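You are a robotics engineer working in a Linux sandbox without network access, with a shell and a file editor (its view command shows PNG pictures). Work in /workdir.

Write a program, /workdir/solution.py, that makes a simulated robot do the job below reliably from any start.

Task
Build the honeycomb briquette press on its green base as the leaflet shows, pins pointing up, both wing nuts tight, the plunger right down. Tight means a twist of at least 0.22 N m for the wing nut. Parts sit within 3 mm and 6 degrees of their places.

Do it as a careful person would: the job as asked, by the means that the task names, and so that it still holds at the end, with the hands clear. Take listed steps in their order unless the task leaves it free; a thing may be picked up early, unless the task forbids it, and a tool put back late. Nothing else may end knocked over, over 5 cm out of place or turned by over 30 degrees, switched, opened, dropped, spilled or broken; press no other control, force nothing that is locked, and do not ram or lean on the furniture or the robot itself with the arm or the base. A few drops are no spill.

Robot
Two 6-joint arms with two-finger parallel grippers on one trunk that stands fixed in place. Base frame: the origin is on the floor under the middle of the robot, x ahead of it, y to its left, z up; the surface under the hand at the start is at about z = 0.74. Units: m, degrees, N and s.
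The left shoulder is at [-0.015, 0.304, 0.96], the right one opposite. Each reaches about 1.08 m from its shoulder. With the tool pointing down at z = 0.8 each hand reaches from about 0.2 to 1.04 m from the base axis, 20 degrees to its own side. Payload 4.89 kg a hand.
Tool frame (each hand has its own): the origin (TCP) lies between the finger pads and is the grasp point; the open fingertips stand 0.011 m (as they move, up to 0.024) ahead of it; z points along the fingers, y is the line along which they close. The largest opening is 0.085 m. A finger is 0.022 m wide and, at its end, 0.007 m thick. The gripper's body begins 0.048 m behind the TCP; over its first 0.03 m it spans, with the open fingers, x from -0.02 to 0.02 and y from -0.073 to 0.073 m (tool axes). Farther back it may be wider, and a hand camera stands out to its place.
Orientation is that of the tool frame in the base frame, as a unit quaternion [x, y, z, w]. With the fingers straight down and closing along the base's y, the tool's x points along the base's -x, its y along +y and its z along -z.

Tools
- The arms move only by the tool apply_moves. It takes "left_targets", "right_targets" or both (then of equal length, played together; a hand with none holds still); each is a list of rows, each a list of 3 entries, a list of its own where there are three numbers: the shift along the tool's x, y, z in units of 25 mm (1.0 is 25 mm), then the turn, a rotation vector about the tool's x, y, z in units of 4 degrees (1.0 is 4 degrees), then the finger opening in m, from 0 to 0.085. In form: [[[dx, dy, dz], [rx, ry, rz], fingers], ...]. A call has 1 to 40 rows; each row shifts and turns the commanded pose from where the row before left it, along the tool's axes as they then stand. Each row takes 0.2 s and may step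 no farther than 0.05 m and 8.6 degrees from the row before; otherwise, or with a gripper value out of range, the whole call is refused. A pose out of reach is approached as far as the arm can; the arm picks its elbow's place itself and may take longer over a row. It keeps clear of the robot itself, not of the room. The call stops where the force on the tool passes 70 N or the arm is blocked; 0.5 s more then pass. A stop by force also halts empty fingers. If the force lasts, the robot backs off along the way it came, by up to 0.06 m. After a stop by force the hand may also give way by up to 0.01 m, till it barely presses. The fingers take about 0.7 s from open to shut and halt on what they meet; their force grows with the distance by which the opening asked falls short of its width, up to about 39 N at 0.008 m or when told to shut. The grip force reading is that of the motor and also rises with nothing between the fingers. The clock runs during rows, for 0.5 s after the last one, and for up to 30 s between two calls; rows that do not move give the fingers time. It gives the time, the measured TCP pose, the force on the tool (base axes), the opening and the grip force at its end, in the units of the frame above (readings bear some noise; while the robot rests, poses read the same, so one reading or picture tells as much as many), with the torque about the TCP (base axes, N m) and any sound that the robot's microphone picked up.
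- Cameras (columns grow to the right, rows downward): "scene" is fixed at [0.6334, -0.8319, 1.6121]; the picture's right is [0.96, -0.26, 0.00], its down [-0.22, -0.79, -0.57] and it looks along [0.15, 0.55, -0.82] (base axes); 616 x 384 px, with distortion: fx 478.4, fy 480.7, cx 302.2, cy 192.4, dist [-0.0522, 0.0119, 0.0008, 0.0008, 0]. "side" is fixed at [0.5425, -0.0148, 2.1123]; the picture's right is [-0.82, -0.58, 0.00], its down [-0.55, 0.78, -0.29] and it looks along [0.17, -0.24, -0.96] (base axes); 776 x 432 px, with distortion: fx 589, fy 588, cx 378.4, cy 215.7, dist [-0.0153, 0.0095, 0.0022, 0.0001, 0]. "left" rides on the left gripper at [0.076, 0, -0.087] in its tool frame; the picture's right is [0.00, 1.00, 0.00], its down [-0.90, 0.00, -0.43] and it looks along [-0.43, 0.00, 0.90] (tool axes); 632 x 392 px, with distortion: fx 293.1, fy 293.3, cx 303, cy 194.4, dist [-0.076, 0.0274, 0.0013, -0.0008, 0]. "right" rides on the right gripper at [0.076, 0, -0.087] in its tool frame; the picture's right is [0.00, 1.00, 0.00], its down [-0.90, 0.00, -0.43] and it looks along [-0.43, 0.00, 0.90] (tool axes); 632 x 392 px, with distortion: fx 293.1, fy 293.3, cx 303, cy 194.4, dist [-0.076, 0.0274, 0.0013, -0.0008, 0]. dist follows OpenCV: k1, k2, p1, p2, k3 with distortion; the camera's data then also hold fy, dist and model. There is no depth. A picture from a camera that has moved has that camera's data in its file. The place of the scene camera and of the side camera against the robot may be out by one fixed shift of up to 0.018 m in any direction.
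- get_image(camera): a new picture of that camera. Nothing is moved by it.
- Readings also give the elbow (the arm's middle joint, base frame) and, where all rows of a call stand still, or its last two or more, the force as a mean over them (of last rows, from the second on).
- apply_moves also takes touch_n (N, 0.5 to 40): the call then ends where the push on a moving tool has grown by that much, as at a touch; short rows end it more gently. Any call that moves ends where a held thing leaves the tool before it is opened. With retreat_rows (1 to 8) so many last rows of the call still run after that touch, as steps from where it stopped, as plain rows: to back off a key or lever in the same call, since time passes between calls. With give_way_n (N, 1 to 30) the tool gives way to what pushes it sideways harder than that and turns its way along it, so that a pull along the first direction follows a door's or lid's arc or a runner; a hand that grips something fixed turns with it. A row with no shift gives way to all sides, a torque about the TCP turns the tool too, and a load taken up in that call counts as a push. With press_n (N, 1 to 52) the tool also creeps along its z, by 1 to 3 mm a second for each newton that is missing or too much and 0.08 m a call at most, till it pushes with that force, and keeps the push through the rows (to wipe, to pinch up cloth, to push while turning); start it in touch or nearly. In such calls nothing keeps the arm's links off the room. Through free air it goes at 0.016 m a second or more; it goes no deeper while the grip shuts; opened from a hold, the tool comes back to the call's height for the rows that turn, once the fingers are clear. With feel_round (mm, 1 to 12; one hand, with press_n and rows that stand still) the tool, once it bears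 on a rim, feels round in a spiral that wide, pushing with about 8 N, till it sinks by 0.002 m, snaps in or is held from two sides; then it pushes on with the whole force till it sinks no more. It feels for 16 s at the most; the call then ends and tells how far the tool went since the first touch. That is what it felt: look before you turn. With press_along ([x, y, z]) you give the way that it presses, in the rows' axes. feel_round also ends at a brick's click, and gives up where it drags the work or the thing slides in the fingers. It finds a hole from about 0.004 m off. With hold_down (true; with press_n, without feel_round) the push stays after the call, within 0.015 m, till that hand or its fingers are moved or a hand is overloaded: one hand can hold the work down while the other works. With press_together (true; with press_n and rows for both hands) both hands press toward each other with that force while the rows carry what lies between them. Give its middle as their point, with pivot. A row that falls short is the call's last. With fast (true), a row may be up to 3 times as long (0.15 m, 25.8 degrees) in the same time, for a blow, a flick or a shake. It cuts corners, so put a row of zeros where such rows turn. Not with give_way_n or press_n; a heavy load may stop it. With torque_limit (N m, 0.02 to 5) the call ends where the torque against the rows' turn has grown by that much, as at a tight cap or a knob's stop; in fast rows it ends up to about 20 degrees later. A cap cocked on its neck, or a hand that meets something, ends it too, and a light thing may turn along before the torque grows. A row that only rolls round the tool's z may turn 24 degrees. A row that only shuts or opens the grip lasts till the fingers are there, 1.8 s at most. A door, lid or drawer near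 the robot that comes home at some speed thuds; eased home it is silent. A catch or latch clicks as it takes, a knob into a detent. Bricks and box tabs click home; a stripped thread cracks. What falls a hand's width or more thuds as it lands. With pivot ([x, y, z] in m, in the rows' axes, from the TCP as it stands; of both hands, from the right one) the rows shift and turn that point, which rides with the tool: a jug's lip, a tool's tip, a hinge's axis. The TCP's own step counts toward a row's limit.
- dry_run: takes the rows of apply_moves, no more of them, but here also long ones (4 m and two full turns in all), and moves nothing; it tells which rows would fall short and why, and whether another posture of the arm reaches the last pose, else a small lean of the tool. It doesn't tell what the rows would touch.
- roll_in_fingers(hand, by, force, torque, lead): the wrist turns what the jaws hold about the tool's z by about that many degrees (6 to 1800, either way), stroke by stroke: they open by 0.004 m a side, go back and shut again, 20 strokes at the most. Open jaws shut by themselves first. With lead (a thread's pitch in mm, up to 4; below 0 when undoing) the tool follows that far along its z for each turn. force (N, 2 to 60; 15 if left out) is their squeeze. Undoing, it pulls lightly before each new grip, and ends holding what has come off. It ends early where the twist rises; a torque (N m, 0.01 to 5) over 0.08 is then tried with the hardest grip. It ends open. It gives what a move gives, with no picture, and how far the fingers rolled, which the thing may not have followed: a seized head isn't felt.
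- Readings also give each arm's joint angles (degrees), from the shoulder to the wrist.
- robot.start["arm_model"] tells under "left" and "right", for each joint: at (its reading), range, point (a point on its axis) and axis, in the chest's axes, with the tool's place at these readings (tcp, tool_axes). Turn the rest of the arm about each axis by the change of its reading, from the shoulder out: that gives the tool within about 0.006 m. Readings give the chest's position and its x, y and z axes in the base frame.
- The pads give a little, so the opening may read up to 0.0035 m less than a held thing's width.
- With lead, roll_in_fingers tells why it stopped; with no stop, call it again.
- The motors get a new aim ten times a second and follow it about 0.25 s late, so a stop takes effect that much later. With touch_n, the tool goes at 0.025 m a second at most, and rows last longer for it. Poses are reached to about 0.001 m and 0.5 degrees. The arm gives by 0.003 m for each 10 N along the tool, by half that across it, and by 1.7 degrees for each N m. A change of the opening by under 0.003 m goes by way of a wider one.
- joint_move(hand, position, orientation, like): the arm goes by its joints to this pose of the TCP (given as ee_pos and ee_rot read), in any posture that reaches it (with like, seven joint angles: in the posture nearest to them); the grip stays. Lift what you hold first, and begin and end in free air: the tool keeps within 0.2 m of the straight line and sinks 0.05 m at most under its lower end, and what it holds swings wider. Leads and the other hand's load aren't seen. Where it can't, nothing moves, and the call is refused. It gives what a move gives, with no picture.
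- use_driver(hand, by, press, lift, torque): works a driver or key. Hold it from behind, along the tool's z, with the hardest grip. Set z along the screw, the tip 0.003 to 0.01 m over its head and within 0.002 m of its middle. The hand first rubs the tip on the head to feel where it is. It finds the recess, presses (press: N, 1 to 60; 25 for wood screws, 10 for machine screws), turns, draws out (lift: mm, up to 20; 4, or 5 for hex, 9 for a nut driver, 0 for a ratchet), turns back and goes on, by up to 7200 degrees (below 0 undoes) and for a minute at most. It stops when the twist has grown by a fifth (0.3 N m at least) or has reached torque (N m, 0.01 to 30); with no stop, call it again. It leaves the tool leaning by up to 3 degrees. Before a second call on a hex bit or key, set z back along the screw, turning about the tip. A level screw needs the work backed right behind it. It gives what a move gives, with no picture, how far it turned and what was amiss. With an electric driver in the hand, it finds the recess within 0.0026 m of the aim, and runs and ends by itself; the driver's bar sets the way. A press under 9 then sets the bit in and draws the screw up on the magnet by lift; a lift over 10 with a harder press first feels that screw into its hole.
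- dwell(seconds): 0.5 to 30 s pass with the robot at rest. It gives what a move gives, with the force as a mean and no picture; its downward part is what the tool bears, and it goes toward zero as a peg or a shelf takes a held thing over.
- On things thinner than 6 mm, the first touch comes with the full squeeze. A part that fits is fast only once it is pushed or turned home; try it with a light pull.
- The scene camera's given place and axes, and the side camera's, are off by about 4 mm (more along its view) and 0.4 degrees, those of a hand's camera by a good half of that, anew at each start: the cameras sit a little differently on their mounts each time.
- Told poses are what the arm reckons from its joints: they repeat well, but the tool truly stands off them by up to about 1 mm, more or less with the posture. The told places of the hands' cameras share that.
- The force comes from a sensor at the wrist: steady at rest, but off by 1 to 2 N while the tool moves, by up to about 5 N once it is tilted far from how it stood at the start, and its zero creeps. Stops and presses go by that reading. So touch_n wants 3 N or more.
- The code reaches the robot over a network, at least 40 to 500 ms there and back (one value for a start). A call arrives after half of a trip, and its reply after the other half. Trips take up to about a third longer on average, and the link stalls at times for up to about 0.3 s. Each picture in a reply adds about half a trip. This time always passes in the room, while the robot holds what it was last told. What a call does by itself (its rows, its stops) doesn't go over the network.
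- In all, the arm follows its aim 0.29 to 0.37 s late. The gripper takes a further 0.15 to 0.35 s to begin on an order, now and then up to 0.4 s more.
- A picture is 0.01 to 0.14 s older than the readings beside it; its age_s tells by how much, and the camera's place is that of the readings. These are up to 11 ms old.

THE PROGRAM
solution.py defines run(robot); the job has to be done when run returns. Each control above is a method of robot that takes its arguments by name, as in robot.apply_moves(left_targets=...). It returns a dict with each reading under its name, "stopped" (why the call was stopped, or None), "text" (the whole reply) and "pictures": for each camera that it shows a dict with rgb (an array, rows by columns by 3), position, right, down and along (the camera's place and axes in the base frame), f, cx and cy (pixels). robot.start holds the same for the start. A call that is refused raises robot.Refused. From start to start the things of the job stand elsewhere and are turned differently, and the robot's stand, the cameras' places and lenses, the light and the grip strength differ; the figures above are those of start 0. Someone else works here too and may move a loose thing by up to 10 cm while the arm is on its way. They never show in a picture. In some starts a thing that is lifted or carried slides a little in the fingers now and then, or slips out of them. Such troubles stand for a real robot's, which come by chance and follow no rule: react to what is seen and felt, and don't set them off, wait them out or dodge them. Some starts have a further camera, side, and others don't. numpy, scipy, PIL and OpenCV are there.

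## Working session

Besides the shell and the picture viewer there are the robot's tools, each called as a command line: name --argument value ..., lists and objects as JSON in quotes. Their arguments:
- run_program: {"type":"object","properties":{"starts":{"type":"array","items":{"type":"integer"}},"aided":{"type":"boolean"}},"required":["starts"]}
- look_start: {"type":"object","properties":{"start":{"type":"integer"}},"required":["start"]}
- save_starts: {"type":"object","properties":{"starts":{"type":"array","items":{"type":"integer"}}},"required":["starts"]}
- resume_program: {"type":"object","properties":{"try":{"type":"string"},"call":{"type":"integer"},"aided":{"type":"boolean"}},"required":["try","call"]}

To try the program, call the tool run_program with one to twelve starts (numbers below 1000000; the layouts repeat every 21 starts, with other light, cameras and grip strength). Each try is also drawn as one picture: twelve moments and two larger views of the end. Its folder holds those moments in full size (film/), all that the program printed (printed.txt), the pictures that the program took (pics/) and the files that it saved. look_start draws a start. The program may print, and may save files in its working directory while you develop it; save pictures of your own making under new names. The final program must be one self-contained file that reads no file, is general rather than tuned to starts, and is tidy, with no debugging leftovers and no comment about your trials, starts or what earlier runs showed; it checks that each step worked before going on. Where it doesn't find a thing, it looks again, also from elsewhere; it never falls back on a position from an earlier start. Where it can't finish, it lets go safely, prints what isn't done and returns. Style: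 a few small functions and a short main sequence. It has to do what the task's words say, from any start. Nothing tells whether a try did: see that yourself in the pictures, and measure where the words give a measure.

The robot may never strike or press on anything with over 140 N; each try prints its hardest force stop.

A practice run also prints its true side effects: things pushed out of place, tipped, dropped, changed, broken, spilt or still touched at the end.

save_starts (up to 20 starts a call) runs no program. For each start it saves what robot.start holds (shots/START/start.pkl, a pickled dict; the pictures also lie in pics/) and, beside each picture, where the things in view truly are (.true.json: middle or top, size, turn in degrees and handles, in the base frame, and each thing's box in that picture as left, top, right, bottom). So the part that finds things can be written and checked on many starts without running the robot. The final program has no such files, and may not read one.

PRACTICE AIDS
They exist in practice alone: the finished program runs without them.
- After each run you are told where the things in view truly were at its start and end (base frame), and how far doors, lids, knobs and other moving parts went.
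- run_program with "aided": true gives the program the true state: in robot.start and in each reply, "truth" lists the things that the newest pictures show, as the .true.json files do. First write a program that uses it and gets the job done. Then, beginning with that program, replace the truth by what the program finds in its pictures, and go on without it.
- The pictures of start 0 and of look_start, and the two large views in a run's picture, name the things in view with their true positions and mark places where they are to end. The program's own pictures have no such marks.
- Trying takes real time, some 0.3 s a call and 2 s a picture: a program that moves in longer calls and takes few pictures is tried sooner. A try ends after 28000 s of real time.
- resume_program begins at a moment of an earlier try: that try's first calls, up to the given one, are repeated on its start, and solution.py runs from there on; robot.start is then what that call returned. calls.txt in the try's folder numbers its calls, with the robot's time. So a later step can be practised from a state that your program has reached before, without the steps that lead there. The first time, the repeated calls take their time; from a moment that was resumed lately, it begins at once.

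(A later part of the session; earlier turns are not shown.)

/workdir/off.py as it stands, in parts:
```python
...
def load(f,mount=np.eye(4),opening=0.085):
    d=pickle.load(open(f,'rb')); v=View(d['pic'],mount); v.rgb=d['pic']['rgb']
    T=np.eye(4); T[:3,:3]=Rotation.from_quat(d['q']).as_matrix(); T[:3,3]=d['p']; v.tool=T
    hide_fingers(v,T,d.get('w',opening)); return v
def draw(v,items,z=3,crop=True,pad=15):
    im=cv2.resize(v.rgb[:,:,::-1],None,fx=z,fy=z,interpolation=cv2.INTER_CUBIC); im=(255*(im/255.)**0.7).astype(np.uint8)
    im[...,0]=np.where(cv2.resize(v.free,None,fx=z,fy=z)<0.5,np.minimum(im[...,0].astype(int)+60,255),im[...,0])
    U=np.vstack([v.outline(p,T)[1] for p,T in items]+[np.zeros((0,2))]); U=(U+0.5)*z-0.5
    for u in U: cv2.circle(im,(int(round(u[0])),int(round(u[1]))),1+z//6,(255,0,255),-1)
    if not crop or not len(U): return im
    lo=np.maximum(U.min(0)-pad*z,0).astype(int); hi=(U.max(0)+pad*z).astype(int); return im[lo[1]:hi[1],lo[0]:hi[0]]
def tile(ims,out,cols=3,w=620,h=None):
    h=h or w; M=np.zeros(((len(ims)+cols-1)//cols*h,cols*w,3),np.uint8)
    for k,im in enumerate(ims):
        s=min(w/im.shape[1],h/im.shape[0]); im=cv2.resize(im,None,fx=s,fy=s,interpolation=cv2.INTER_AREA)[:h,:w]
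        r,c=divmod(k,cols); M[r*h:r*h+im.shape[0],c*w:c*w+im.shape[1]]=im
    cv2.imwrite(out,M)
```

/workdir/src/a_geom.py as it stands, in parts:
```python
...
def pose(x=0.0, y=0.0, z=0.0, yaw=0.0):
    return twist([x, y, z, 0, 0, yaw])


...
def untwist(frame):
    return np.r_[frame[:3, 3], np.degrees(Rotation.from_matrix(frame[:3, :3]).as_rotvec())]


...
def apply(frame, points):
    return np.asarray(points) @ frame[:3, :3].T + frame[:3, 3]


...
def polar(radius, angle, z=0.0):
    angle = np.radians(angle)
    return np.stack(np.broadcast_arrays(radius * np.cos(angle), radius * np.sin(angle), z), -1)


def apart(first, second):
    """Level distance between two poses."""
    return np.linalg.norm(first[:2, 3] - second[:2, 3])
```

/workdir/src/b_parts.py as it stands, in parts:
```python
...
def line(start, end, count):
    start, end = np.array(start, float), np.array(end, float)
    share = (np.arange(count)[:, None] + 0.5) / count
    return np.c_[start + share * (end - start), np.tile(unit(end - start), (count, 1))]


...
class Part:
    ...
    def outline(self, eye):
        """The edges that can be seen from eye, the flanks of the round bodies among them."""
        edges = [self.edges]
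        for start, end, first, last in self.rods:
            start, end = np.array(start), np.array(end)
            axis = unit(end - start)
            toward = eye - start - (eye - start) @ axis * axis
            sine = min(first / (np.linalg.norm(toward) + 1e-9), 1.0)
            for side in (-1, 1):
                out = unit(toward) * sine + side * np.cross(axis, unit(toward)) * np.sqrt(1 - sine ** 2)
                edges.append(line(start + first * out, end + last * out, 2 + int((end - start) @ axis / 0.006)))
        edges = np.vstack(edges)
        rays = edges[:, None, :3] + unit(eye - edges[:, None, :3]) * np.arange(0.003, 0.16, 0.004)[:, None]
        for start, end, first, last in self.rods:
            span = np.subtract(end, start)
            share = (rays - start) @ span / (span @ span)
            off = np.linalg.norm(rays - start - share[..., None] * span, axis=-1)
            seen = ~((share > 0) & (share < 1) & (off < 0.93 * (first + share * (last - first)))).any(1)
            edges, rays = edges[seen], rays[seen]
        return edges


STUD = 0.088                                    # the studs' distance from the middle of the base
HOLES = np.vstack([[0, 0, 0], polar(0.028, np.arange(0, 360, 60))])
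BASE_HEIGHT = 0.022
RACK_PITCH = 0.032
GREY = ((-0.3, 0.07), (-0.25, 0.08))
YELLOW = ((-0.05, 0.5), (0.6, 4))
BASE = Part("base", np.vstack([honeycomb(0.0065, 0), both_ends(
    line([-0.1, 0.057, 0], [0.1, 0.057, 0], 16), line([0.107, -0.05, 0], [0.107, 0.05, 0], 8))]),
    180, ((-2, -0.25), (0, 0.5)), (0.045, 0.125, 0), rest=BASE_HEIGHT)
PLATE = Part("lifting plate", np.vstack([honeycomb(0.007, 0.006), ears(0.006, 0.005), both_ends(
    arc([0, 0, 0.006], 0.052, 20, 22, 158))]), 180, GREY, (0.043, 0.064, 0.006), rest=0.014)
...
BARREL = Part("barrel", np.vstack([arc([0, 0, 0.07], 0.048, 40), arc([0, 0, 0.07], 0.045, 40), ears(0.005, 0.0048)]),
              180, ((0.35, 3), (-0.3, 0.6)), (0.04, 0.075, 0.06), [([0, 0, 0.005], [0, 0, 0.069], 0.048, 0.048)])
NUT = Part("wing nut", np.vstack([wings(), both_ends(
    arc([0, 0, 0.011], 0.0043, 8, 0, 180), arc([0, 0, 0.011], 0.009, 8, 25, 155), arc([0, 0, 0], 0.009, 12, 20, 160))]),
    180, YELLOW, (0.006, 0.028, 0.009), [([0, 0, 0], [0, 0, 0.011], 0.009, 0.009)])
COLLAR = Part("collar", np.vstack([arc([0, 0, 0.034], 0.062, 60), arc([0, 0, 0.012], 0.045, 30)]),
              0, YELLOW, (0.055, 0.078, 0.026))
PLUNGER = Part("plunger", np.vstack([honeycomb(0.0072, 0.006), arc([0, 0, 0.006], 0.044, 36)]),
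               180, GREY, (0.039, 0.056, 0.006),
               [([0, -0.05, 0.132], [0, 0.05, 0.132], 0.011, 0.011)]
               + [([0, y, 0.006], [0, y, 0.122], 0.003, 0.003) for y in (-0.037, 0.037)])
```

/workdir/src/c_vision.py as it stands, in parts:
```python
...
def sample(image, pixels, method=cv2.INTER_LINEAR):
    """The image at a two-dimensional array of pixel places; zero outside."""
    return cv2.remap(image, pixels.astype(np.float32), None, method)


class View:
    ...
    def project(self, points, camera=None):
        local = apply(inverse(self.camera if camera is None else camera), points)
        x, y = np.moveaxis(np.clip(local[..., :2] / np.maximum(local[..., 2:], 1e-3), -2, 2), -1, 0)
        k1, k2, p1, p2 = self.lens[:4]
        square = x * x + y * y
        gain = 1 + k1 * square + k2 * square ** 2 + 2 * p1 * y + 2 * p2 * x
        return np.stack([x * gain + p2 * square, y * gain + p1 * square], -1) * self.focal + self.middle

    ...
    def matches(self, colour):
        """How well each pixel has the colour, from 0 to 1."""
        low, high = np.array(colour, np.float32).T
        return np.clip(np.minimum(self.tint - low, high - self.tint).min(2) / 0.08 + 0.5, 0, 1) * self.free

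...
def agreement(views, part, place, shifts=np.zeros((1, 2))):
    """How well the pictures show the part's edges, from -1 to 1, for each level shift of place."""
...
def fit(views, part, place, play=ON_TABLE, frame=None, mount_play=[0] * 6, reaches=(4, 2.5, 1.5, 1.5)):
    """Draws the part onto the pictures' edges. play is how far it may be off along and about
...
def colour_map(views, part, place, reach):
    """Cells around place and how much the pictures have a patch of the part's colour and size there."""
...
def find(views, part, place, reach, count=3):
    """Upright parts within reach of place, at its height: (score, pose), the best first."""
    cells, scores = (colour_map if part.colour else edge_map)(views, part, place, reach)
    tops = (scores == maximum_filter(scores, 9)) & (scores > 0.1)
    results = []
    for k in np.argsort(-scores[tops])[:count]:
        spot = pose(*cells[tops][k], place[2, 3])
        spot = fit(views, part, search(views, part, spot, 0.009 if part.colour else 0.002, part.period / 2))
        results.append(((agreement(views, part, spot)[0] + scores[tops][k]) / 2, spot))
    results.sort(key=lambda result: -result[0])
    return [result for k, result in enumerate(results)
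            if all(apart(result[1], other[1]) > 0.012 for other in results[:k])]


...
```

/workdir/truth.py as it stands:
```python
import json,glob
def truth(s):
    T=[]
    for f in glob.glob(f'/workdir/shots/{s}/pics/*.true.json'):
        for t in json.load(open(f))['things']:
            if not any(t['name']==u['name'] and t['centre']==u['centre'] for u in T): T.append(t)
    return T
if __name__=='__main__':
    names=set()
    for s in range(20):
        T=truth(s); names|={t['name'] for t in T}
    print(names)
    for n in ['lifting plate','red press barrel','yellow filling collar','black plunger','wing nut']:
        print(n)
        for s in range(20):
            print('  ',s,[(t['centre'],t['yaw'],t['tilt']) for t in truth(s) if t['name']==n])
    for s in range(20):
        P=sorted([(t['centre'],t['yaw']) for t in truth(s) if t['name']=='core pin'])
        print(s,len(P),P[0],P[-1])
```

resume_program --try "012_start0" --call 266

```text
start 0: the program ran to its end; ended at 562 s after 26 calls; force stops 0; side effects: none; picture: runs/013_start0/film.png
truly, at the start (base frame, m): lifting plate middle [0.904, -0.194, 0.757], turned -49.0 degrees; core pin middle [0.737, -0.202, 0.789], turned -121.0 degrees; core pin middle [0.72, -0.23, 0.789], turned -121.0 degrees; core pin middle [0.704, -0.258, 0.789], turned -121.0 degrees; core pin middle [0.688, -0.285, 0.789], turned -121.0 degrees; core pin middle [0.672, -0.313, 0.789], turned -121.0 degrees; core pin middle [0.655, -0.34, 0.789], turned -121.0 degrees; core pin middle [0.639, -0.368, 0.789], turned -121.0 degrees; red press barrel middle [0.568, -0.453, 0.775], turned -41.0 degrees; yellow filling collar middle [1.022, -0.346, 0.757], turned -137.0 degrees; black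 plunger middle [0.756, -0.549, 0.811], turned -155.0 degrees; wing nut middle [0.887, -0.553, 0.752], turned -119.0 degrees; wing nut middle [0.832, -0.473, 0.752], turned -66.0 degrees; red geared roller middle [0.409, -0.523, 0.769], turned -45.0 degrees; white geared roller middle [0.472, -0.57, 0.769], turned 135.0 degrees; roller cradle middle [0.441, -0.546, 0.746], turned -135.0 degrees
truly, at the end (base frame, m): lifting plate middle [0.813, -0.374, 0.765], turned -135.0 degrees; core pin middle [0.84, -0.381, 0.791], turned -107.0 degrees; core pin middle [0.821, -0.402, 0.791], turned 118.0 degrees; core pin middle [0.794, -0.394, 0.791], turned -106.0 degrees; core pin middle [0.786, -0.367, 0.791], turned -166.0 degrees; core pin middle [0.806, -0.347, 0.791], turned 134.0 degrees; core pin middle [0.833, -0.354, 0.791], turned -105.0 degrees; core pin middle [0.814, -0.374, 0.791], turned -106.0 degrees; red press barrel middle [0.813, -0.375, 0.803], turned 45.0 degrees; yellow filling collar middle [1.022, -0.346, 0.757], turned -137.0 degrees; black plunger middle [0.756, -0.549, 0.811], turned -155.0 degrees; wing nut middle [0.876, -0.312, 0.785], turned 1.0 degrees; wing nut middle [0.832, -0.473, 0.752], turned -66.0 degrees; plate rest middle [0.904, -0.194, 0.747], turned -139.0 degrees; pin block middle [0.688, -0.285, 0.752], turned -121.0 degrees; press leaflet middle [1.063, -0.581, 0.873], turned -133.0 degrees
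```

```bash
cd /workdir; cat runs/013*/log.txt | cut -c1-420
```

```text
q [   0.8759   -0.3121    0.8146   68.2444 -165.0727    0.7146]
  #1 apply 9 {'torque_limit': 0.25} t530.3 [0.8764, -0.3117, 0.8134] F [-0.3, 2.9, 0.0] T [0.23, -0.23, 0.06] w 0.0046 35.9 q6 133.5 
turned True [-0.7 -0.1 1.2 | -1.0 -0.0 180.0] [-0.3  2.9  0. ] [ 0.23 -0.23  0.06]
  #2 apply 18  t534.7 [0.8757, -0.3124, 0.8144] F [-0.2, 0.1, 0.1] T [-0.06, -0.05, 0.0] w 0.0099 0.0 q6 -46.4 
  #3 apply 2  t536.3 [0.8757, -0.3124, 0.8144] F [-0.5, 0.0, 0.2] T [-0.02, -0.08, 0.0] w 0.0046 35.8 q6 -46.4 
  #4 apply 9 {'torque_limit': 0.25} t537.6 [0.8756, -0.3122, 0.8144] F [-1.2, 0.7, 1.1] T [-0.06, 0.0, -0.34] w 0.0046 36.0 q6 -21.9 stopped in row 3 (right hand): the torque grew by the amount asked; the commanded pose is now the measured one
turned False [0.4 0.1 0.2 | -0.0 -0.1 24.5] [-1.2  0.7  1.1] [-0.06  0.   -0.34]
  #5 picture
  #6 dwell 0 {'seconds': 0.5} t539.1 [0.8756, -0.3122, 0.8144] F [1.4, 0.3, 0.1] T [-0.12, 0.06, -0.2] w 0.0046 36.1 q6 -22.4 
dwell [0.4 0.1 0.2 | 0.1 -0.1 24.2] [-0.12  0.06 -0.2 ] 0.0046
  #7 apply 2  t540.3 [0.8756, -0.3123, 0.8143] F [1.3, -0.2, -0.1] T [0.03, -0.17, 0.4] w 0.0049 36.4 q6 -20.6 
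  #8 dwell 0 {'seconds': 0.5} t541.4 [0.8756, -0.3123, 0.8143] F [-0.8, -0.7, 0.5] T [-0.05, 0.11, 0.3] w 0.0046 35.8 q6 -20.5 
dwell [0.5 0.1 0.3 | -0.0 -0.1 26.0] [-0.05  0.11  0.3 ] 0.0046
  #9 apply 2  t542.6 [0.8757, -0.3123, 0.8143] F [-0.8, 0.1, -0.3] T [0.07, -0.36, 0.45] w 0.0049 36.1 q6 -17.8 
  #10 dwell 0 {'seconds': 0.5} t543.8 [0.8757, -0.3123, 0.8143] F [-2.0, 0.1, 1.1] T [0.01, -0.14, 0.29] w 0.0046 36.1 q6 -17.6 
dwell [0.4 -0.0 0.3 | -0.2 -0.0 28.9] [ 0.01 -0.14  0.29] 0.0046
  #11 apply 2  t545.0 [0.8757, -0.3123, 0.8143] F [1.4, 0.1, -0.3] T [-0.11, 0.02, 0.49] w 0.0049 36.3 q6 -14.9 
  #12 dwell 0 {'seconds': 0.5} t546.2 [0.8757, -0.3123, 0.8143] F [-1.9, -0.3, 1.1] T [-0.05, 0.05, 0.38] w 0.0049 36.4 q6 -14.7 
dwell [0.4 -0.0 0.3 | -0.4 -0.1 31.8] [-0.05  0.05  0.38] 0.0049
  #13 apply 2  t547.4 [0.8756, -0.3122, 0.8143] F [1.0, 0.0, -0.3] T [-0.15, 0.24, 0.59] w 0.0049 36.3 q6 -11.7 
  #14 dwell 0 {'seconds': 0.5} t548.6 [0.8756, -0.3122, 0.8143] F [0.4, -0.2, -0.1] T [-0.09, 0.25, 0.46] w 0.0049 36.0 q6 -11.5 
dwell [0.4 0.1 0.3 | -0.3 -0.1 35.0] [-0.09  0.25  0.46] 0.0049
  #15 apply 2  t549.8 [0.8756, -0.3123, 0.8143] F [1.4, 0.1, -0.2] T [-0.09, 0.14, 0.6] w 0.0049 35.8 q6 -9.2 
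  #16 dwell 0 {'seconds': 0.5} t551.0 [0.8757, -0.3123, 0.8143] F [-0.3, -0.4, 0.0] T [0.06, -0.35, 0.49] w 0.0049 36.2 q6 -9.0 
dwell [0.4 -0.0 0.3 | -0.3 -0.1 37.6] [ 0.06 -0.35  0.49] 0.0049
  #17 apply 2  t552.2 [0.8756, -0.3122, 0.8143] F [-1.5, -0.4, 0.7] T [0.05, -0.27, 0.68] w 0.0049 35.6 q6 -6.1 
  #18 dwell 0 {'seconds': 0.5} t553.4 [0.8756, -0.3122, 0.8143] F [0.6, 0.0, 0.3] T [0.04, -0.29, 0.58] w 0.0049 36.1 q6 -5.9 
dwell [0.4 0.1 0.3 | -0.2 -0.1 40.7] [ 0.04 -0.29  0.58] 0.0049
  #19 apply 2  t554.8 [0.8756, -0.3121, 0.8143] F [-1.2, -0.5, 0.0] T [0.07, -0.26, 0.74] w 0.0053 36.1 q6 -3.0 
  #20 dwell 0 {'seconds': 0.5} t556.0 [0.8756, -0.3121, 0.8143] F [-1.5, -0.6, 0.3] T [0.05, -0.26, 0.7] w 0.0049 36.1 q6 -2.9 
dwell [0.3 0.2 0.3 | -0.0 0.0 43.7] [ 0.05 -0.26  0.7 ] 0.0049
  #21 apply 2  t557.2 [0.8756, -0.3122, 0.8143] F [0.9, -0.1, -0.4] T [-0.04, 0.18, 0.77] w 0.0057 37.2 q6 -0.1 
  #22 dwell 0 {'seconds': 0.5} t558.3 [0.8756, -0.3122, 0.8143] F [0.5, -0.2, -0.3] T [0.01, -0.32, 0.75] w 0.0057 36.2 q6 0.0 
dwell [0.4 0.1 0.3 | -0.2 -0.0 46.5] [ 0.01 -0.32  0.75] 0.0057
  #23 picture
  #24 apply 2  t560.0 [0.8756, -0.3122, 0.8143] F [-0.3, 0.0, -0.1] T [-0.03, -0.06, 0.0] w 0.0122 0.1 q6 1.0 
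  #25 apply 3  t561.5 [0.8757, -0.312, 0.8646] F [0.2, 0.3, -0.8] T [-0.07, 0.0, -0.03] w 0.0122 0.1 q6 1.0 
  #26 picture
```

```bash
cd /workdir; cat show.py; ls runs/008_start0/*.pkl | head -30; python3 - <<'E'
from off import *
fs=sorted(glob.glob('runs/008_start0/p*.pkl'))
ims=[]
for f in [fs[2],fs[3]]:
    v=load(f); ims.append(draw(v,[],2,False))
for n in ('scene','side'):
    im=cv2.imread(f'shots/0/pics/000_{n}.png'); ims.append(cv2.resize(im,None,fx=2,fy=2))
tile(ims,'v/a.png',cols=2,w=960,h=600)
E
```

```text
import sys,pickle,cv2,numpy as np
from off import tile
d=sys.argv[1]; ims=[]
for n in sys.argv[2:]:
    im=pickle.load(open(f'/workdir/runs/{d}/p%03d.pkl'%int(n),'rb'))['pic']['rgb'][:,:,::-1]
    im=(255*(im/255.)**0.75).astype(np.uint8).copy(); cv2.putText(im,n,(4,16),0,0.6,(0,255,255),1); ims.append(im)
tile(ims,'/workdir/v/a.png',min(3,len(ims)),632,392)
runs/008_start0/p002.pkl
runs/008_start0/p004.pkl
runs/008_start0/p006.pkl
runs/008_start0/p008.pkl
runs/008_start0/p010.pkl
runs/008_start0/p012.pkl
runs/008_start0/p014.pkl
runs/008_start0/p016.pkl
runs/008_start0/p022.pkl
runs/008_start0/p026.pkl
runs/008_start0/p030.pkl
runs/008_start0/p032.pkl
runs/008_start0/p037.pkl
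runs/008_start0/p040.pkl
runs/008_start0/p042.pkl
runs/008_start0/p046.pkl
runs/008_start0/p050.pkl
runs/008_start0/p052.pkl
runs/008_start0/p057.pkl
runs/008_start0/p060.pkl
runs/008_start0/p062.pkl
runs/008_start0/p066.pkl
runs/008_start0/p070.pkl
runs/008_start0/p072.pkl
runs/008_start0/p077.pkl
runs/008_start0/p080.pkl
runs/008_start0/p082.pkl
runs/008_start0/p086.pkl
runs/008_start0/p090.pkl
runs/008_start0/p092.pkl
```

View /workdir/v/a.png

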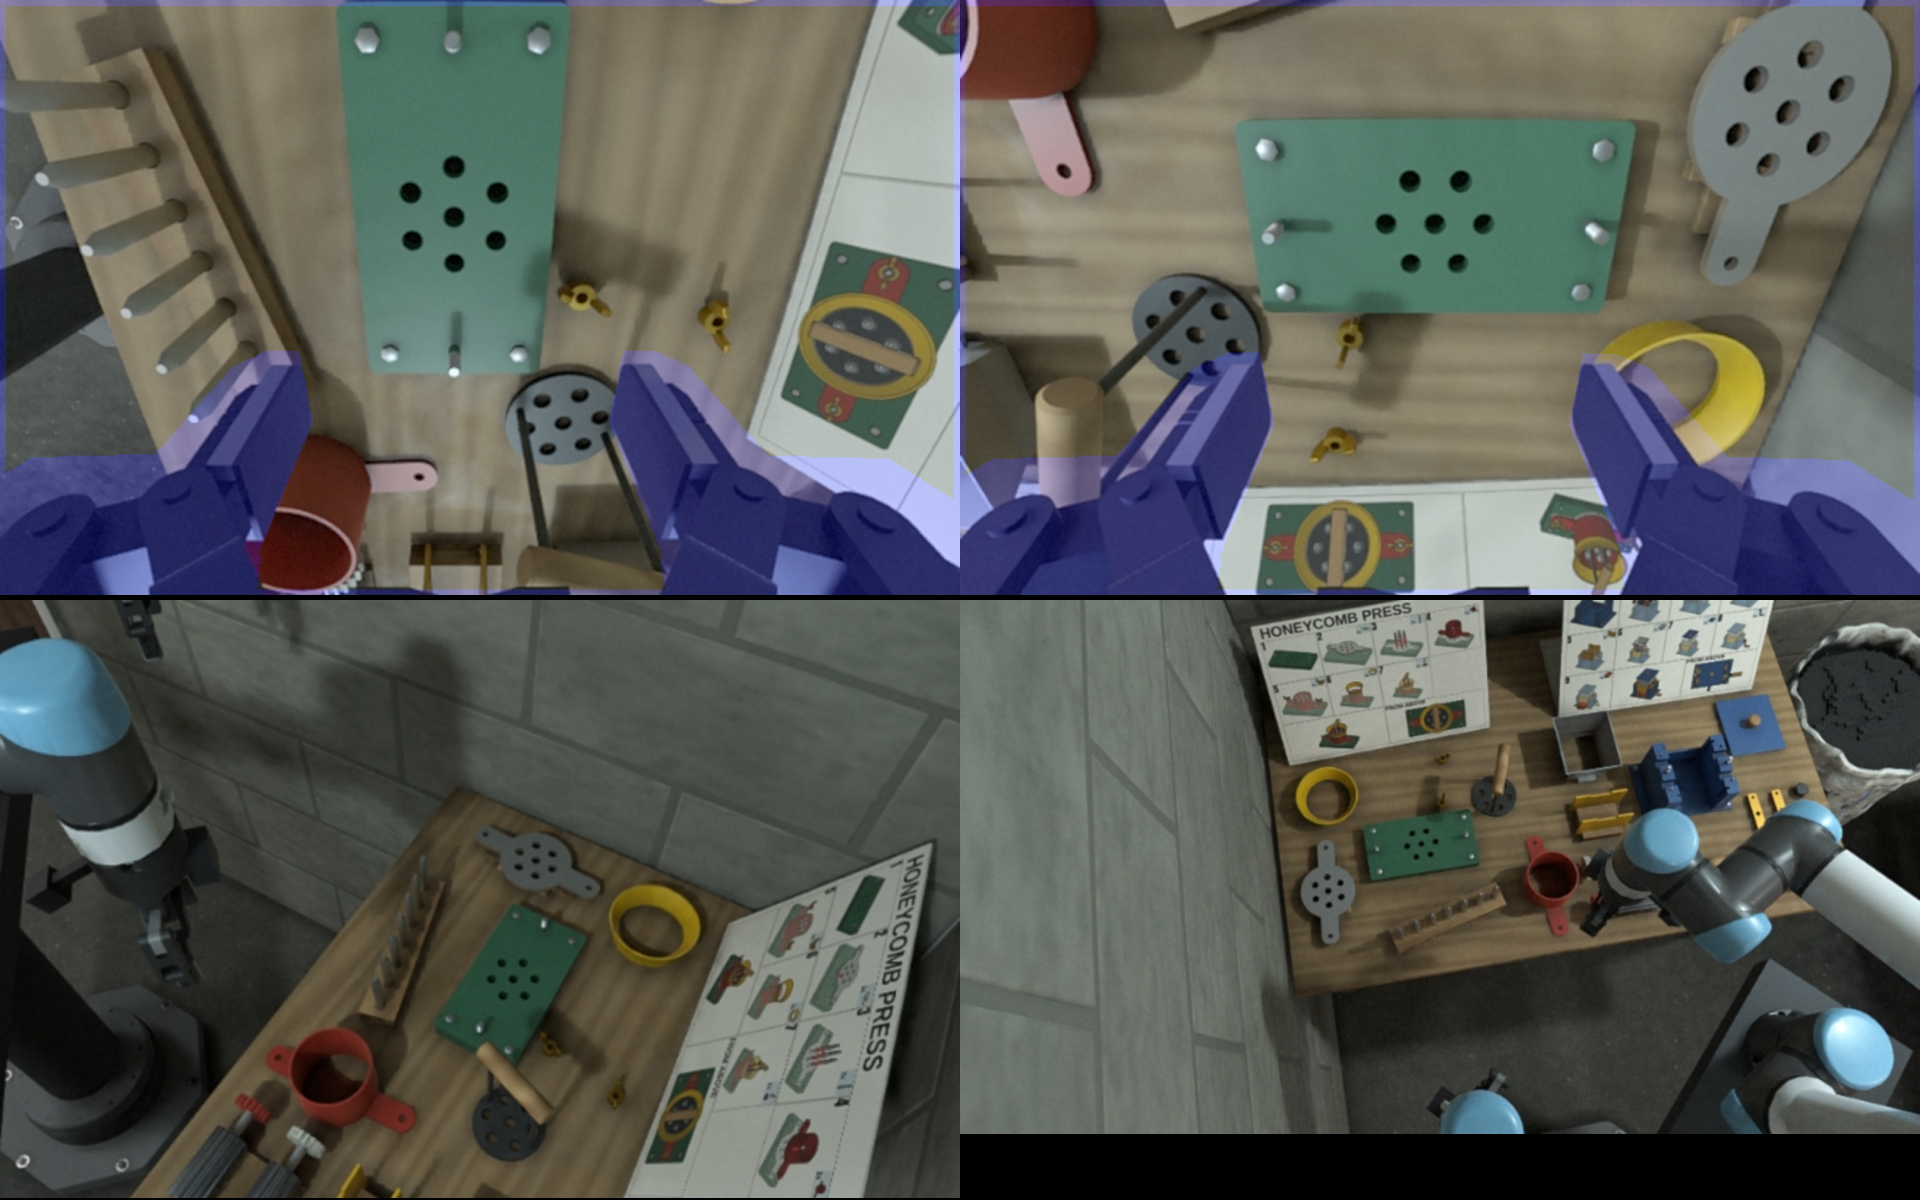

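```bash
cd /workdir; cat t1.py; ls runs/005_start3
```

```text
from off import *
import sys
for s in map(int,sys.argv[1:]):
    V=[load(f'runs/005_start{s}/{n}.pkl') for n in 'h-45 h-135 l-135 l-45 l45 l135 h135 h45'.split()]
    t=time.time(); T=truth(s)
    r=find(V,BASE,pose(*V[2].tool[:2,3],0.762),0.1,1); B=r[0][1]
    B=fit(V,BASE,B,mount_play=[.003]*3+[.4]*3,reaches=(6,4,2.5,1.5,1.5))
    print('START',s,'base %.2f'%r[0][0],agreement(V,BASE,B),untwist(B),untwist(V[0].mount),'%.1fs'%(time.time()-t))
    items=[(BASE,B)]
    for part,name,n in ((PLATE,'lifting plate',1),(PIN,'core pin',7),(BARREL,'red press barrel',1),(NUT,'wing nut',2),(COLLAR,'yellow filling collar',1),(PLUNGER,'black plunger',1)):
        t=time.time(); out=[]
        if part is PIN:
            q,L=find_rack(V,pose(*B[:2,3],0.74+part.rest),0.33); out.append('%.2f'%q); L=[fit(V,PIN,P) for P in L]; r=[(agreement(V,PIN,P)[0],P,0) for P in L]
        else: r=find(V,part,pose(*B[:2,3],0.74+part.rest),0.36,12 if part is NUT else 2)
        for q,P,c in r[:n+3*(part is NUT)]:
            tt=min([u for u in T if u['name']==name],key=lambda u:np.hypot(*(P[:2,3]-u['centre'][:2])))
            out.append('%.2f/%.2f(%.1f %.1f %.0f)'%(q,c,*(1e3*(P[:2,3]-tt['centre'][:2])),wrap(yaw_of(P)-tt['yaw'],part.period or 1e-9))); items.append((part,P))
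        print('  ',part.name,*out,'%.1fs'%(time.time()-t))
calls.txt
film
film.png
h-135.pkl
h-135.png
h-45.pkl
h-45.png
h135.pkl
h135.png
h45.pkl
h45.png
l-135.pkl
l-135.png
l-45.pkl
l-45.png
l135.pkl
l135.png
l45.pkl
l45.png
pics
printed.txt
solution.py
```

```bash
cd /workdir; cat > t2.py <<'E'
from off import *
import sys
for s in map(int,sys.argv[1:]):
    V=[load(f'runs/005_start{s}/{n}.pkl') for n in 'h-45 h-135 l-135 l-45 l45 l135 h135 h45'.split()]
    T=truth(s)
    r=find(V,BASE,pose(*V[2].tool[:2,3],0.762),0.1,1); B=r[0][1]
    B=fit(V,BASE,B,mount_play=[.003]*3+[.4]*3,reaches=(6,4,2.5,1.5,1.5))
    place=pose(*B[:2,3],0.74); out=[]
    for q,P in find(V,NUT,place,0.36,8)[:5]:
        tt=min([u for u in T if u['name']=='wing nut'],key=lambda u:np.hypot(*(P[:2,3]-u['centre'][:2])))
        def ring(r,z=0.009):
            pts=apply(P,polar(r,np.arange(0,360,10),z))[None]
            px=[v.project(pts) for v in V]
            return (sum(sample(v.matches(YELLOW),a) for v,a in zip(V,px))/(sum(sample(v.free,a) for v,a in zip(V,px))+.5)).mean()
        ag=agreement(V,NUT,P)[0]
        out.append('[%s r%.2f s%.2f a%.2f in%.2f o%.2f %.2f]'%('T' if np.hypot(*(P[:2,3]-tt['centre'][:2]))<.004 else 'f',apart(P,B),q,ag,ring(.006),ring(.028),ring(.022)))
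    print(s,*out,flush=True)
E
(python3 t2.py 0 1 2 3 4 5 > /tmp/a & python3 t2.py 6 7 8 9 10 11 > /tmp/b; wait); cat /tmp/a /tmp/b
```

```text
0 [T r0.10 s0.68 a0.43 in0.94 o0.00 0.01] [T r0.19 s0.65 a0.40 in0.92 o0.00 0.03] [f r0.32 s0.52 a0.24 in0.59 o0.06 0.09] [f r0.32 s0.50 a0.22 in0.57 o0.05 0.07] [f r0.22 s0.41 a0.22 in0.80 o0.21 0.26]
1 [T r0.08 s0.69 a0.44 in0.93 o0.00 0.02] [T r0.10 s0.54 a0.31 in0.75 o0.00 0.02] [f r0.32 s0.48 a0.25 in0.38 o0.03 0.07] [f r0.32 s0.47 a0.23 in0.54 o0.04 0.07] [f r0.24 s0.42 a0.23 in0.80 o0.20 0.24]
2 [T r0.09 s0.68 a0.45 in0.93 o0.00 0.01] [T r0.14 s0.68 a0.44 in0.92 o0.00 0.02] [f r0.21 s0.41 a0.22 in0.80 o0.21 0.25] [f r0.32 s0.41 a0.24 in0.34 o0.03 0.04] [f r0.32 s0.41 a0.22 in0.35 o0.03 0.04]
3 [T r0.09 s0.66 a0.41 in0.93 o0.00 0.00] [T r0.15 s0.65 a0.39 in0.92 o0.00 0.04] [f r0.32 s0.47 a0.24 in0.42 o0.05 0.05] [f r0.21 s0.40 a0.22 in0.80 o0.24 0.30] [f r0.21 s0.40 a0.18 in0.85 o0.25 0.30]
4 [T r0.12 s0.66 a0.43 in0.92 o0.00 0.03] [T r0.14 s0.66 a0.44 in0.92 o0.01 0.03] [f r0.21 s0.40 a0.18 in0.87 o0.26 0.31] [f r0.21 s0.40 a0.21 in0.80 o0.23 0.28] [f r0.17 s0.39 a0.04 in0.72 o0.21 0.26]
5 [T r0.18 s0.69 a0.48 in0.92 o0.00 0.03] [T r0.08 s0.62 a0.37 in0.90 o0.00 0.02] [f r0.32 s0.47 a0.22 in0.53 o0.06 0.09] [f r0.32 s0.44 a0.22 in0.39 o0.05 0.08] [f r0.23 s0.40 a0.20 in0.80 o0.21 0.25]
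6 [T r0.12 s0.70 a0.49 in0.92 o0.00 0.01] [T r0.12 s0.67 a0.44 in0.92 o0.00 0.02] [f r0.32 s0.50 a0.24 in0.45 o0.04 0.05] [f r0.32 s0.43 a0.24 in0.38 o0.03 0.04] [f r0.19 s0.41 a0.17 in0.87 o0.24 0.30]
7 [T r0.07 s0.65 a0.39 in0.93 o0.00 0.01] [T r0.16 s0.63 a0.38 in0.88 o0.00 0.04] [f r0.32 s0.49 a0.27 in0.45 o0.04 0.08] [f r0.32 s0.46 a0.19 in0.49 o0.03 0.10] [f r0.22 s0.40 a0.18 in0.88 o0.26 0.32]
8 [T r0.15 s0.69 a0.45 in0.92 o0.00 0.02] [T r0.10 s0.66 a0.40 in0.93 o0.00 0.03] [f r0.32 s0.49 a0.27 in0.51 o0.03 0.04] [f r0.32 s0.46 a0.23 in0.39 o0.02 0.02] [f r0.21 s0.39 a0.16 in0.84 o0.23 0.29]
9 [T r0.13 s0.68 a0.45 in0.93 o0.00 0.02] [T r0.08 s0.66 a0.42 in0.93 o0.00 0.01] [f r0.32 s0.46 a0.26 in0.39 o0.03 0.03] [f r0.32 s0.44 a0.23 in0.43 o0.03 0.03] [f r0.22 s0.41 a0.22 in0.80 o0.20 0.27]
10 [T r0.13 s0.70 a0.48 in0.92 o0.00 0.02] [T r0.10 s0.68 a0.44 in0.93 o0.00 0.01] [f r0.32 s0.49 a0.24 in0.52 o0.05 0.07] [f r0.32 s0.44 a0.22 in0.43 o0.04 0.05] [f r0.24 s0.40 a0.19 in0.77 o0.16 0.21]
11 [T r0.15 s0.66 a0.42 in0.92 o0.01 0.04] [T r0.09 s0.63 a0.39 in0.90 o0.00 0.02] [f r0.32 s0.51 a0.24 in0.54 o0.05 0.07] [f r0.32 s0.46 a0.23 in0.48 o0.04 0.07] [f r0.20 s0.41 a0.23 in0.80 o0.23 0.27]
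```

```bash
cd /workdir; cp -r src src_v1; python3 - <<'E'
s=open('src/c_vision.py').read()
s=s.replace('''        results.append(((agreement(views, part, spot)[0] + scores[tops][k]) / 2, spot))
''','''        colour = colour_map(views, part, spot, 0.001)[1].max() if part.colour else scores[tops][k]
        results.append(((agreement(views, part, spot)[0] + colour) / 2, spot))
''').replace('''    for k in np.argsort(-scores[tops])[:count]:
        spot = pose(*cells[tops][k], place[2, 3])''','''    for k in np.argsort(-scores[tops])[:count]:
        spot = pose(*cells[tops][k], place[2, 3])''')
open('src/c_vision.py','w').write(s)
s=open('src/b_parts.py').read()
s=s.replace('''        return edges


STUD''','''        return edges

    def surface(self):
        """Points all over the part."""
        return np.vstack([self.outline(eye)[:, :3] for eye in np.eye(3)])


STUD''').replace('''line([-0.1, 0.057, 0], [0.1, 0.057, 0], 16), line([0.107, -0.05, 0], [0.107, 0.05, 0], 8))''','''line([-0.1, 0.057, 0], [0.1, 0.057, 0], 16), line([0.107, -0.05, 0], [0.107, 0.05, 0], 8))''')
open('src/b_parts.py','w').write(s)
E
cat > t3.py <<'E'
from off import *
import sys
for s in map(int,sys.argv[1:]):
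    V=[load(f'runs/005_start{s}/{n}.pkl') for n in 'h-45 h-135 l-135 l-45 l45 l135 h135 h45'.split()]
    T=truth(s)
    r=find(V,BASE,pose(*V[2].tool[:2,3],0.762),0.1,1); B=r[0][1]
    B=fit(V,BASE,B,mount_play=[.003]*3+[.4]*3,reaches=(6,4,2.5,1.5,1.5))
    out=['base %.2f'%r[0][0],untwist(B)[:2]]
    for part,n in ((PLATE,3),(BARREL,3),(NUT,8),(COLLAR,3),(PLUNGER,3)):
        t=time.time(); r=find(V,part,pose(*B[:2,3],0.74+part.rest),0.36,n)
        out+=[part.name]+['%.2f'%q for q,P in r[:2+(part is NUT)]]+['(%.0fs)'%(time.time()-t)]
        if part is PLATE: out.append('flat %.2f'%find(V,part,pose(*B[:2,3],0.74),0.36,1)[0][0])
    print(s,*out,flush=True)
E
(python3 t3.py 0 1 2 3 4 5 > /tmp/a & python3 t3.py 6 7 8 9 10 11 > /tmp/b; wait); cat /tmp/a /tmp/b; sed -n 1,60p runs/008_start0/log.txt | cut -c1-200
```

```text
0 base 0.91 [ 0.8128 -0.3746] lifting plate 0.79 0.25 (2s) flat 0.57 barrel 0.72 0.12 (2s) wing nut 0.68 0.66 0.41 (2s) collar 0.84 0.27 (0s) plunger 0.81 0.31 (3s)
1 base 0.87 [ 0.8484 -0.3394] lifting plate 0.71 0.25 (1s) flat 0.50 barrel 0.74 0.14 (2s) wing nut 0.68 0.53 0.41 (2s) collar 0.83 0.20 (0s) plunger 0.78 0.29 (2s)
2 base 0.71 [ 0.8131 -0.375 ] lifting plate 0.76 0.34 (2s) flat 0.57 barrel 0.73 0.15 (2s) wing nut 0.69 0.68 0.41 (2s) collar 0.85 0.26 (0s) plunger 0.80 0.25 (3s)
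3 base 0.83 [ 0.8138 -0.3746] lifting plate 0.80 0.30 (1s) flat 0.59 barrel 0.68 0.18 (2s) wing nut 0.67 0.65 0.39 (2s) collar 0.84 0.25 (0s) plunger 0.74 0.28 (3s)
4 base 0.76 [ 0.8135 -0.3745] lifting plate 0.80 0.23 (2s) flat 0.58 barrel 0.68 0.14 (2s) wing nut 0.67 0.67 0.40 (2s) collar 0.84 0.26 (0s) plunger 0.78 0.32 (3s)
5 base 0.89 [ 0.849  -0.3394] lifting plate 0.77 0.25 (2s) flat 0.55 barrel 0.76 0.13 (2s) wing nut 0.70 0.61 0.40 (2s) collar 0.83 0.18 (0s) plunger 0.78 0.30 (2s)
6 base 0.90 [ 0.8131 -0.3743] lifting plate 0.77 0.29 (1s) flat 0.58 barrel 0.65 0.12 (2s) wing nut 0.70 0.68 0.40 (2s) collar 0.89 0.25 (0s) plunger 0.76 0.31 (2s)
7 base 0.88 [ 0.8133 -0.3743] lifting plate 0.76 0.28 (1s) flat 0.56 barrel 0.73 0.09 (2s) wing nut 0.65 0.63 0.40 (2s) collar 0.86 0.21 (0s) plunger 0.77 0.30 (2s)
8 base 0.87 [ 0.7778 -0.4101] lifting plate 0.77 0.32 (1s) flat 0.56 barrel 0.73 0.13 (2s) wing nut 0.68 0.66 0.38 (2s) collar 0.82 0.25 (0s) plunger 0.80 0.26 (3s)
9 base 0.88 [ 0.8139 -0.3753] lifting plate 0.77 0.26 (2s) flat 0.55 barrel 0.76 0.14 (2s) wing nut 0.68 0.66 0.41 (2s) collar 0.85 0.25 (0s) plunger 0.79 0.26 (2s)
10 base 0.87 [ 0.8132 -0.3745] lifting plate 0.79 0.27 (2s) flat 0.56 barrel 0.73 0.14 (2s) wing nut 0.70 0.68 0.40 (2s) collar 0.81 0.27 (0s) plunger 0.79 0.30 (3s)
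11 base 0.72 [ 0.7785 -0.4098] lifting plate 0.75 0.25 (1s) flat 0.55 barrel 0.74 0.14 (2s) wing nut 0.66 0.62 0.40 (2s) collar 0.86 0.27 (0s) plunger 0.78 0.29 (2s)
  #1 apply 14  t3.8 [0.838, -0.4113, 1.0119] F [-0.3, 0.4, -0.1] T [-0.07, -0.06, 0.01] w 0.0851 0.0 q6 35.5 
  #2 picture
  #3 apply 13  t7.5 [0.7809, -0.4113, 1.0121] F [0.1, -0.3, 0.3] T [0.05, 0.01, 0.0] w 0.0851 0.0 q6 124.8 
  #4 picture
  #5 apply 5  t9.6 [0.8105, -0.3828, 0.9223] F [-0.1, -0.3, 0.0] T [0.04, -0.04, 0.02] w 0.0851 0.0 q6 127.3 
  #6 picture
  #7 apply 13  t13.3 [0.8104, -0.3832, 0.9223] F [-0.1, 0.0, -0.1] T [-0.01, -0.03, 0.0] w 0.0851 0.1 q6 37.4 
  #8 picture
  #9 apply 13  t17.0 [0.8104, -0.3832, 0.9219] F [-0.5, -0.1, -0.1] T [0.02, -0.07, 0.0] w 0.0851 0.1 q6 -52.6 
  #10 picture
  #11 apply 13  t20.7 [0.8103, -0.3831, 0.9218] F [0.0, 0.1, 0.1] T [-0.01, 0.0, 0.0] w 0.0851 0.1 q6 -142.7 
  #12 picture
  #13 apply 5  t22.8 [0.7815, -0.3548, 1.012] F [0.0, 0.1, -0.2] T [0.0, -0.02, 0.0] w 0.0851 0.0 q6 -140.6 
  #14 picture
  #15 apply 13  t26.5 [0.8385, -0.355, 1.0116] F [-0.4, 0.0, -0.1] T [0.0, -0.07, 0.01] w 0.0851 0.0 q6 -50.3 
  #16 picture
  #17 apply 2  t29.5 [0.8385, -0.355, 1.0118] F [-0.7, -0.3, -0.4] T [0.04, -0.12, 0.0] w 0.0 29.8 q6 -50.1 
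  #18 apply 9  t32.1 [0.8521, -0.3354, 0.7942] F [-0.4, 0.1, -0.1] T [-0.01, -0.06, 0.02] w 0.0 30.0 q6 -48.6 
  #19 apply 20 {'touch_n': 4} t34.9 [0.8521, -0.3354, 0.786] F [-0.4, -0.1, 0.5] T [0.02, -0.05, 0.0] w 0.0 30.0 q6 -48.6 stopped in row 10 (right hand): the force on the tool changed by as much as wa
  #20 apply 5  t36.8 [0.8517, -0.3355, 0.8858] F [-0.1, 0.2, -0.4] T [-0.02, 0.0, 0.0] w 0.0 29.9 q6 -48.6 
base [ 0.8128 -0.3746  0.7623  0.      0.     44.9838] [-0.      0.0002  0.0001  0.0778 -0.0232  0.2018]
  #21 apply 21  t43.3 [0.86, -0.1452, 0.8577] F [-0.2, 0.1, 0.3] T [-0.03, -0.04, 0.02] w 0.0464 0.1 q6 -120.7 
  #22 picture
relook lifting plate [0.9183] [0.3 -0.2 -0.0 | 0.0 0.0 -0.0]
  #23 apply 3  t45.0 [0.8604, -0.1441, 0.8161] F [0.0, 0.3, -0.4] T [-0.03, -0.02, 0.01] w 0.0464 0.0 q6 -120.6 
  #24 apply 2  t46.2 [0.8605, -0.1439, 0.8121] F [-0.4, -0.4, 0.6] T [0.05, -0.07, 0.01] w 0.0464 0.1 q6 -120.6 
  #25 apply 2  t47.4 [0.8603, -0.1439, 0.8082] F [-0.1, 0.5, 0.2] T [-0.08, -0.03, 0.02] w 0.0464 0.2 q6 -120.6 
  #26 picture
relook lifting plate [0.9161] [-0.2 0.1 -0.0 | 0.0 0.0 -0.0]
  #27 apply 9 {'touch_n': 8} t50.3 [0.8607, -0.1441, 0.7778] F [-0.1, -0.1, 0.4] T [0.01, -0.02, 0.01] w 0.0464 0.1 q6 -120.6 
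  #28 apply 2  t51.9 [0.8607, -0.1442, 0.778] F [-0.4, -0.3, 0.3] T [0.04, -0.05, 0.02] w 0.0319 38.9 q6 -120.6 
  #29 apply 7  t54.1 [0.8603, -0.1439, 0.8177] F [0.0, 0.1, -2.0] T [0.07, 0.06, -0.01] w 0.0319 39.1 q6 -120.7 
  #30 picture
in hand lifting plate [0.7782] [0.0 0.2 -0.3 | -0.2 -0.2 0.1] w 0.0319 F [ 0.   0.1 -2. ] [ 0.07  0.06 -0.01]
  #31 apply 24  t60.0 [0.8604, -0.3285, 0.8323] F [-0.4, 0.2, -1.0] T [0.04, -0.14, 0.03] w 0.0319 38.6 q6 -48.2 
  #32 picture
in hand lifting plate [0.878] [0.6 -0.1 0.3 | 0.1 -0.0 -0.0] w 0.0319 F [-0.4  0.2 -1. ] [ 0.04 -0.14  0.03]
  #33 apply 2  t61.5 [0.8597, -0.3283, 0.8235] F [-0.5, 0.2, -1.6] T [0.04, -0.16, 0.0] w 0.0319 38.7 q6 -47.9 
  #34 apply 2  t62.8 [0.8602, -0.3282, 0.8204] F [-0.3, 0.0, -1.4] T [0.08, -0.13, 0.01] w 0.0319 38.6 q6 -47.9 
  #35 apply 2  t64.0 [0.8602, -0.3281, 0.8168] F [0.0, 0.0, -1.5] T [0.09, -0.09, 0.02] w 0.0319 38.7 q6 -47.9 
  #36 apply 36 {'touch_n': 6} t71.7 [0.8602, -0.328, 0.7862] F [0.0, -0.5, 0.1] T [0.15, -0.12, 0.0] w 0.0319 39.2 q6 -48.0 stopped in row 35 (right hand): the force on the tool changed by as much as 
put lifting plate left [-0.1 -0.2 -0.2 | 0.1 -0.0 0.0] [ 0.  -0.5  0.1]
  #37 picture
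  #38 apply 2  t73.5 [0.8602, -0.3279, 0.7862] F [0.0, -0.4, 0.5] T [0.05, -0.02, 0.01] w 0.0422 0.0 q6 -47.9 
  #39 apply 8  t76.0 [0.8602, -0.3286, 0.846] F [-0.4, 0.0, -0.1] T [-0.01, -0.09, -0.02] w 0.0422 0.1 q6 -48.0 
  #40 picture
placed lifting plate [0.8704] [0.0 -0.4 -0.3 | -0.2 -0.5 0.0]
  #41 apply 18  t83.6 [0.6383, -0.3679, 0.8914] F [-0.6, -0.1, 0.4] T [0.01, -0.09, 0.01] w 0.0258 0.0 q6 -68.4 
  #42 picture
relook pin [0.467] [-0.3 -0.3 0.0 | 0.0 0.0 -0.3]
  #43 apply 2  t85.1 [0.6383, -0.3682, 0.8699] F [-0.6, 0.0, 0.0] T [0.01, -0.09, 0.02] w 0.0258 0.1 q6 -68.4 
  #44 apply 2  t86.3 [0.6385, -0.3681, 0.8654] F [-0.4, 0.0, 0.0] T [0.0, -0.08, 0.02] w 0.0258 0.0 q6 -67.8 
  #45 apply 2  t87.5 [0.6382, -0.3681, 0.8615] F [-0.7, 0.0, 0.2] T [-0.01, -0.09, 0.01] w 0.0258 0.0 q6 -67.8 
  #46 picture
relook pin [0.4444] [1.0 -0.3 0.0 | 0.0 0.0 0.1]
  #47 apply 9 {'touch_n': 8} t90.4 [0.6391, -0.3674, 0.8312] F [-0.2, -0.3, 0.3] T [0.03, -0.04, 0.0] w 0.0258 0.1 q6 -67.7 
  #48 apply 2  t92.4 [0.639, -0.3675, 0.8312] F [-0.2, -0.2, 0.4] T [0.05, -0.02, 0.0] w 0.0122 38.2 q6 -67.7 
  #49 apply 7  t94.6 [0.6386, -0.3676, 0.8715] F [-0.7, 0.0, -1.0] T [-0.01, -0.1, -0.02] w 0.0122 38.6 q6 -67.7 
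  #50 picture
in hand pin [0.3151] [-0.2 0.6 -0.0 | 0.0 -0.4 0.0] w 0.0122 F [-0.7  0.  -1. ] [-0.01 -0.1  -0.02]
```

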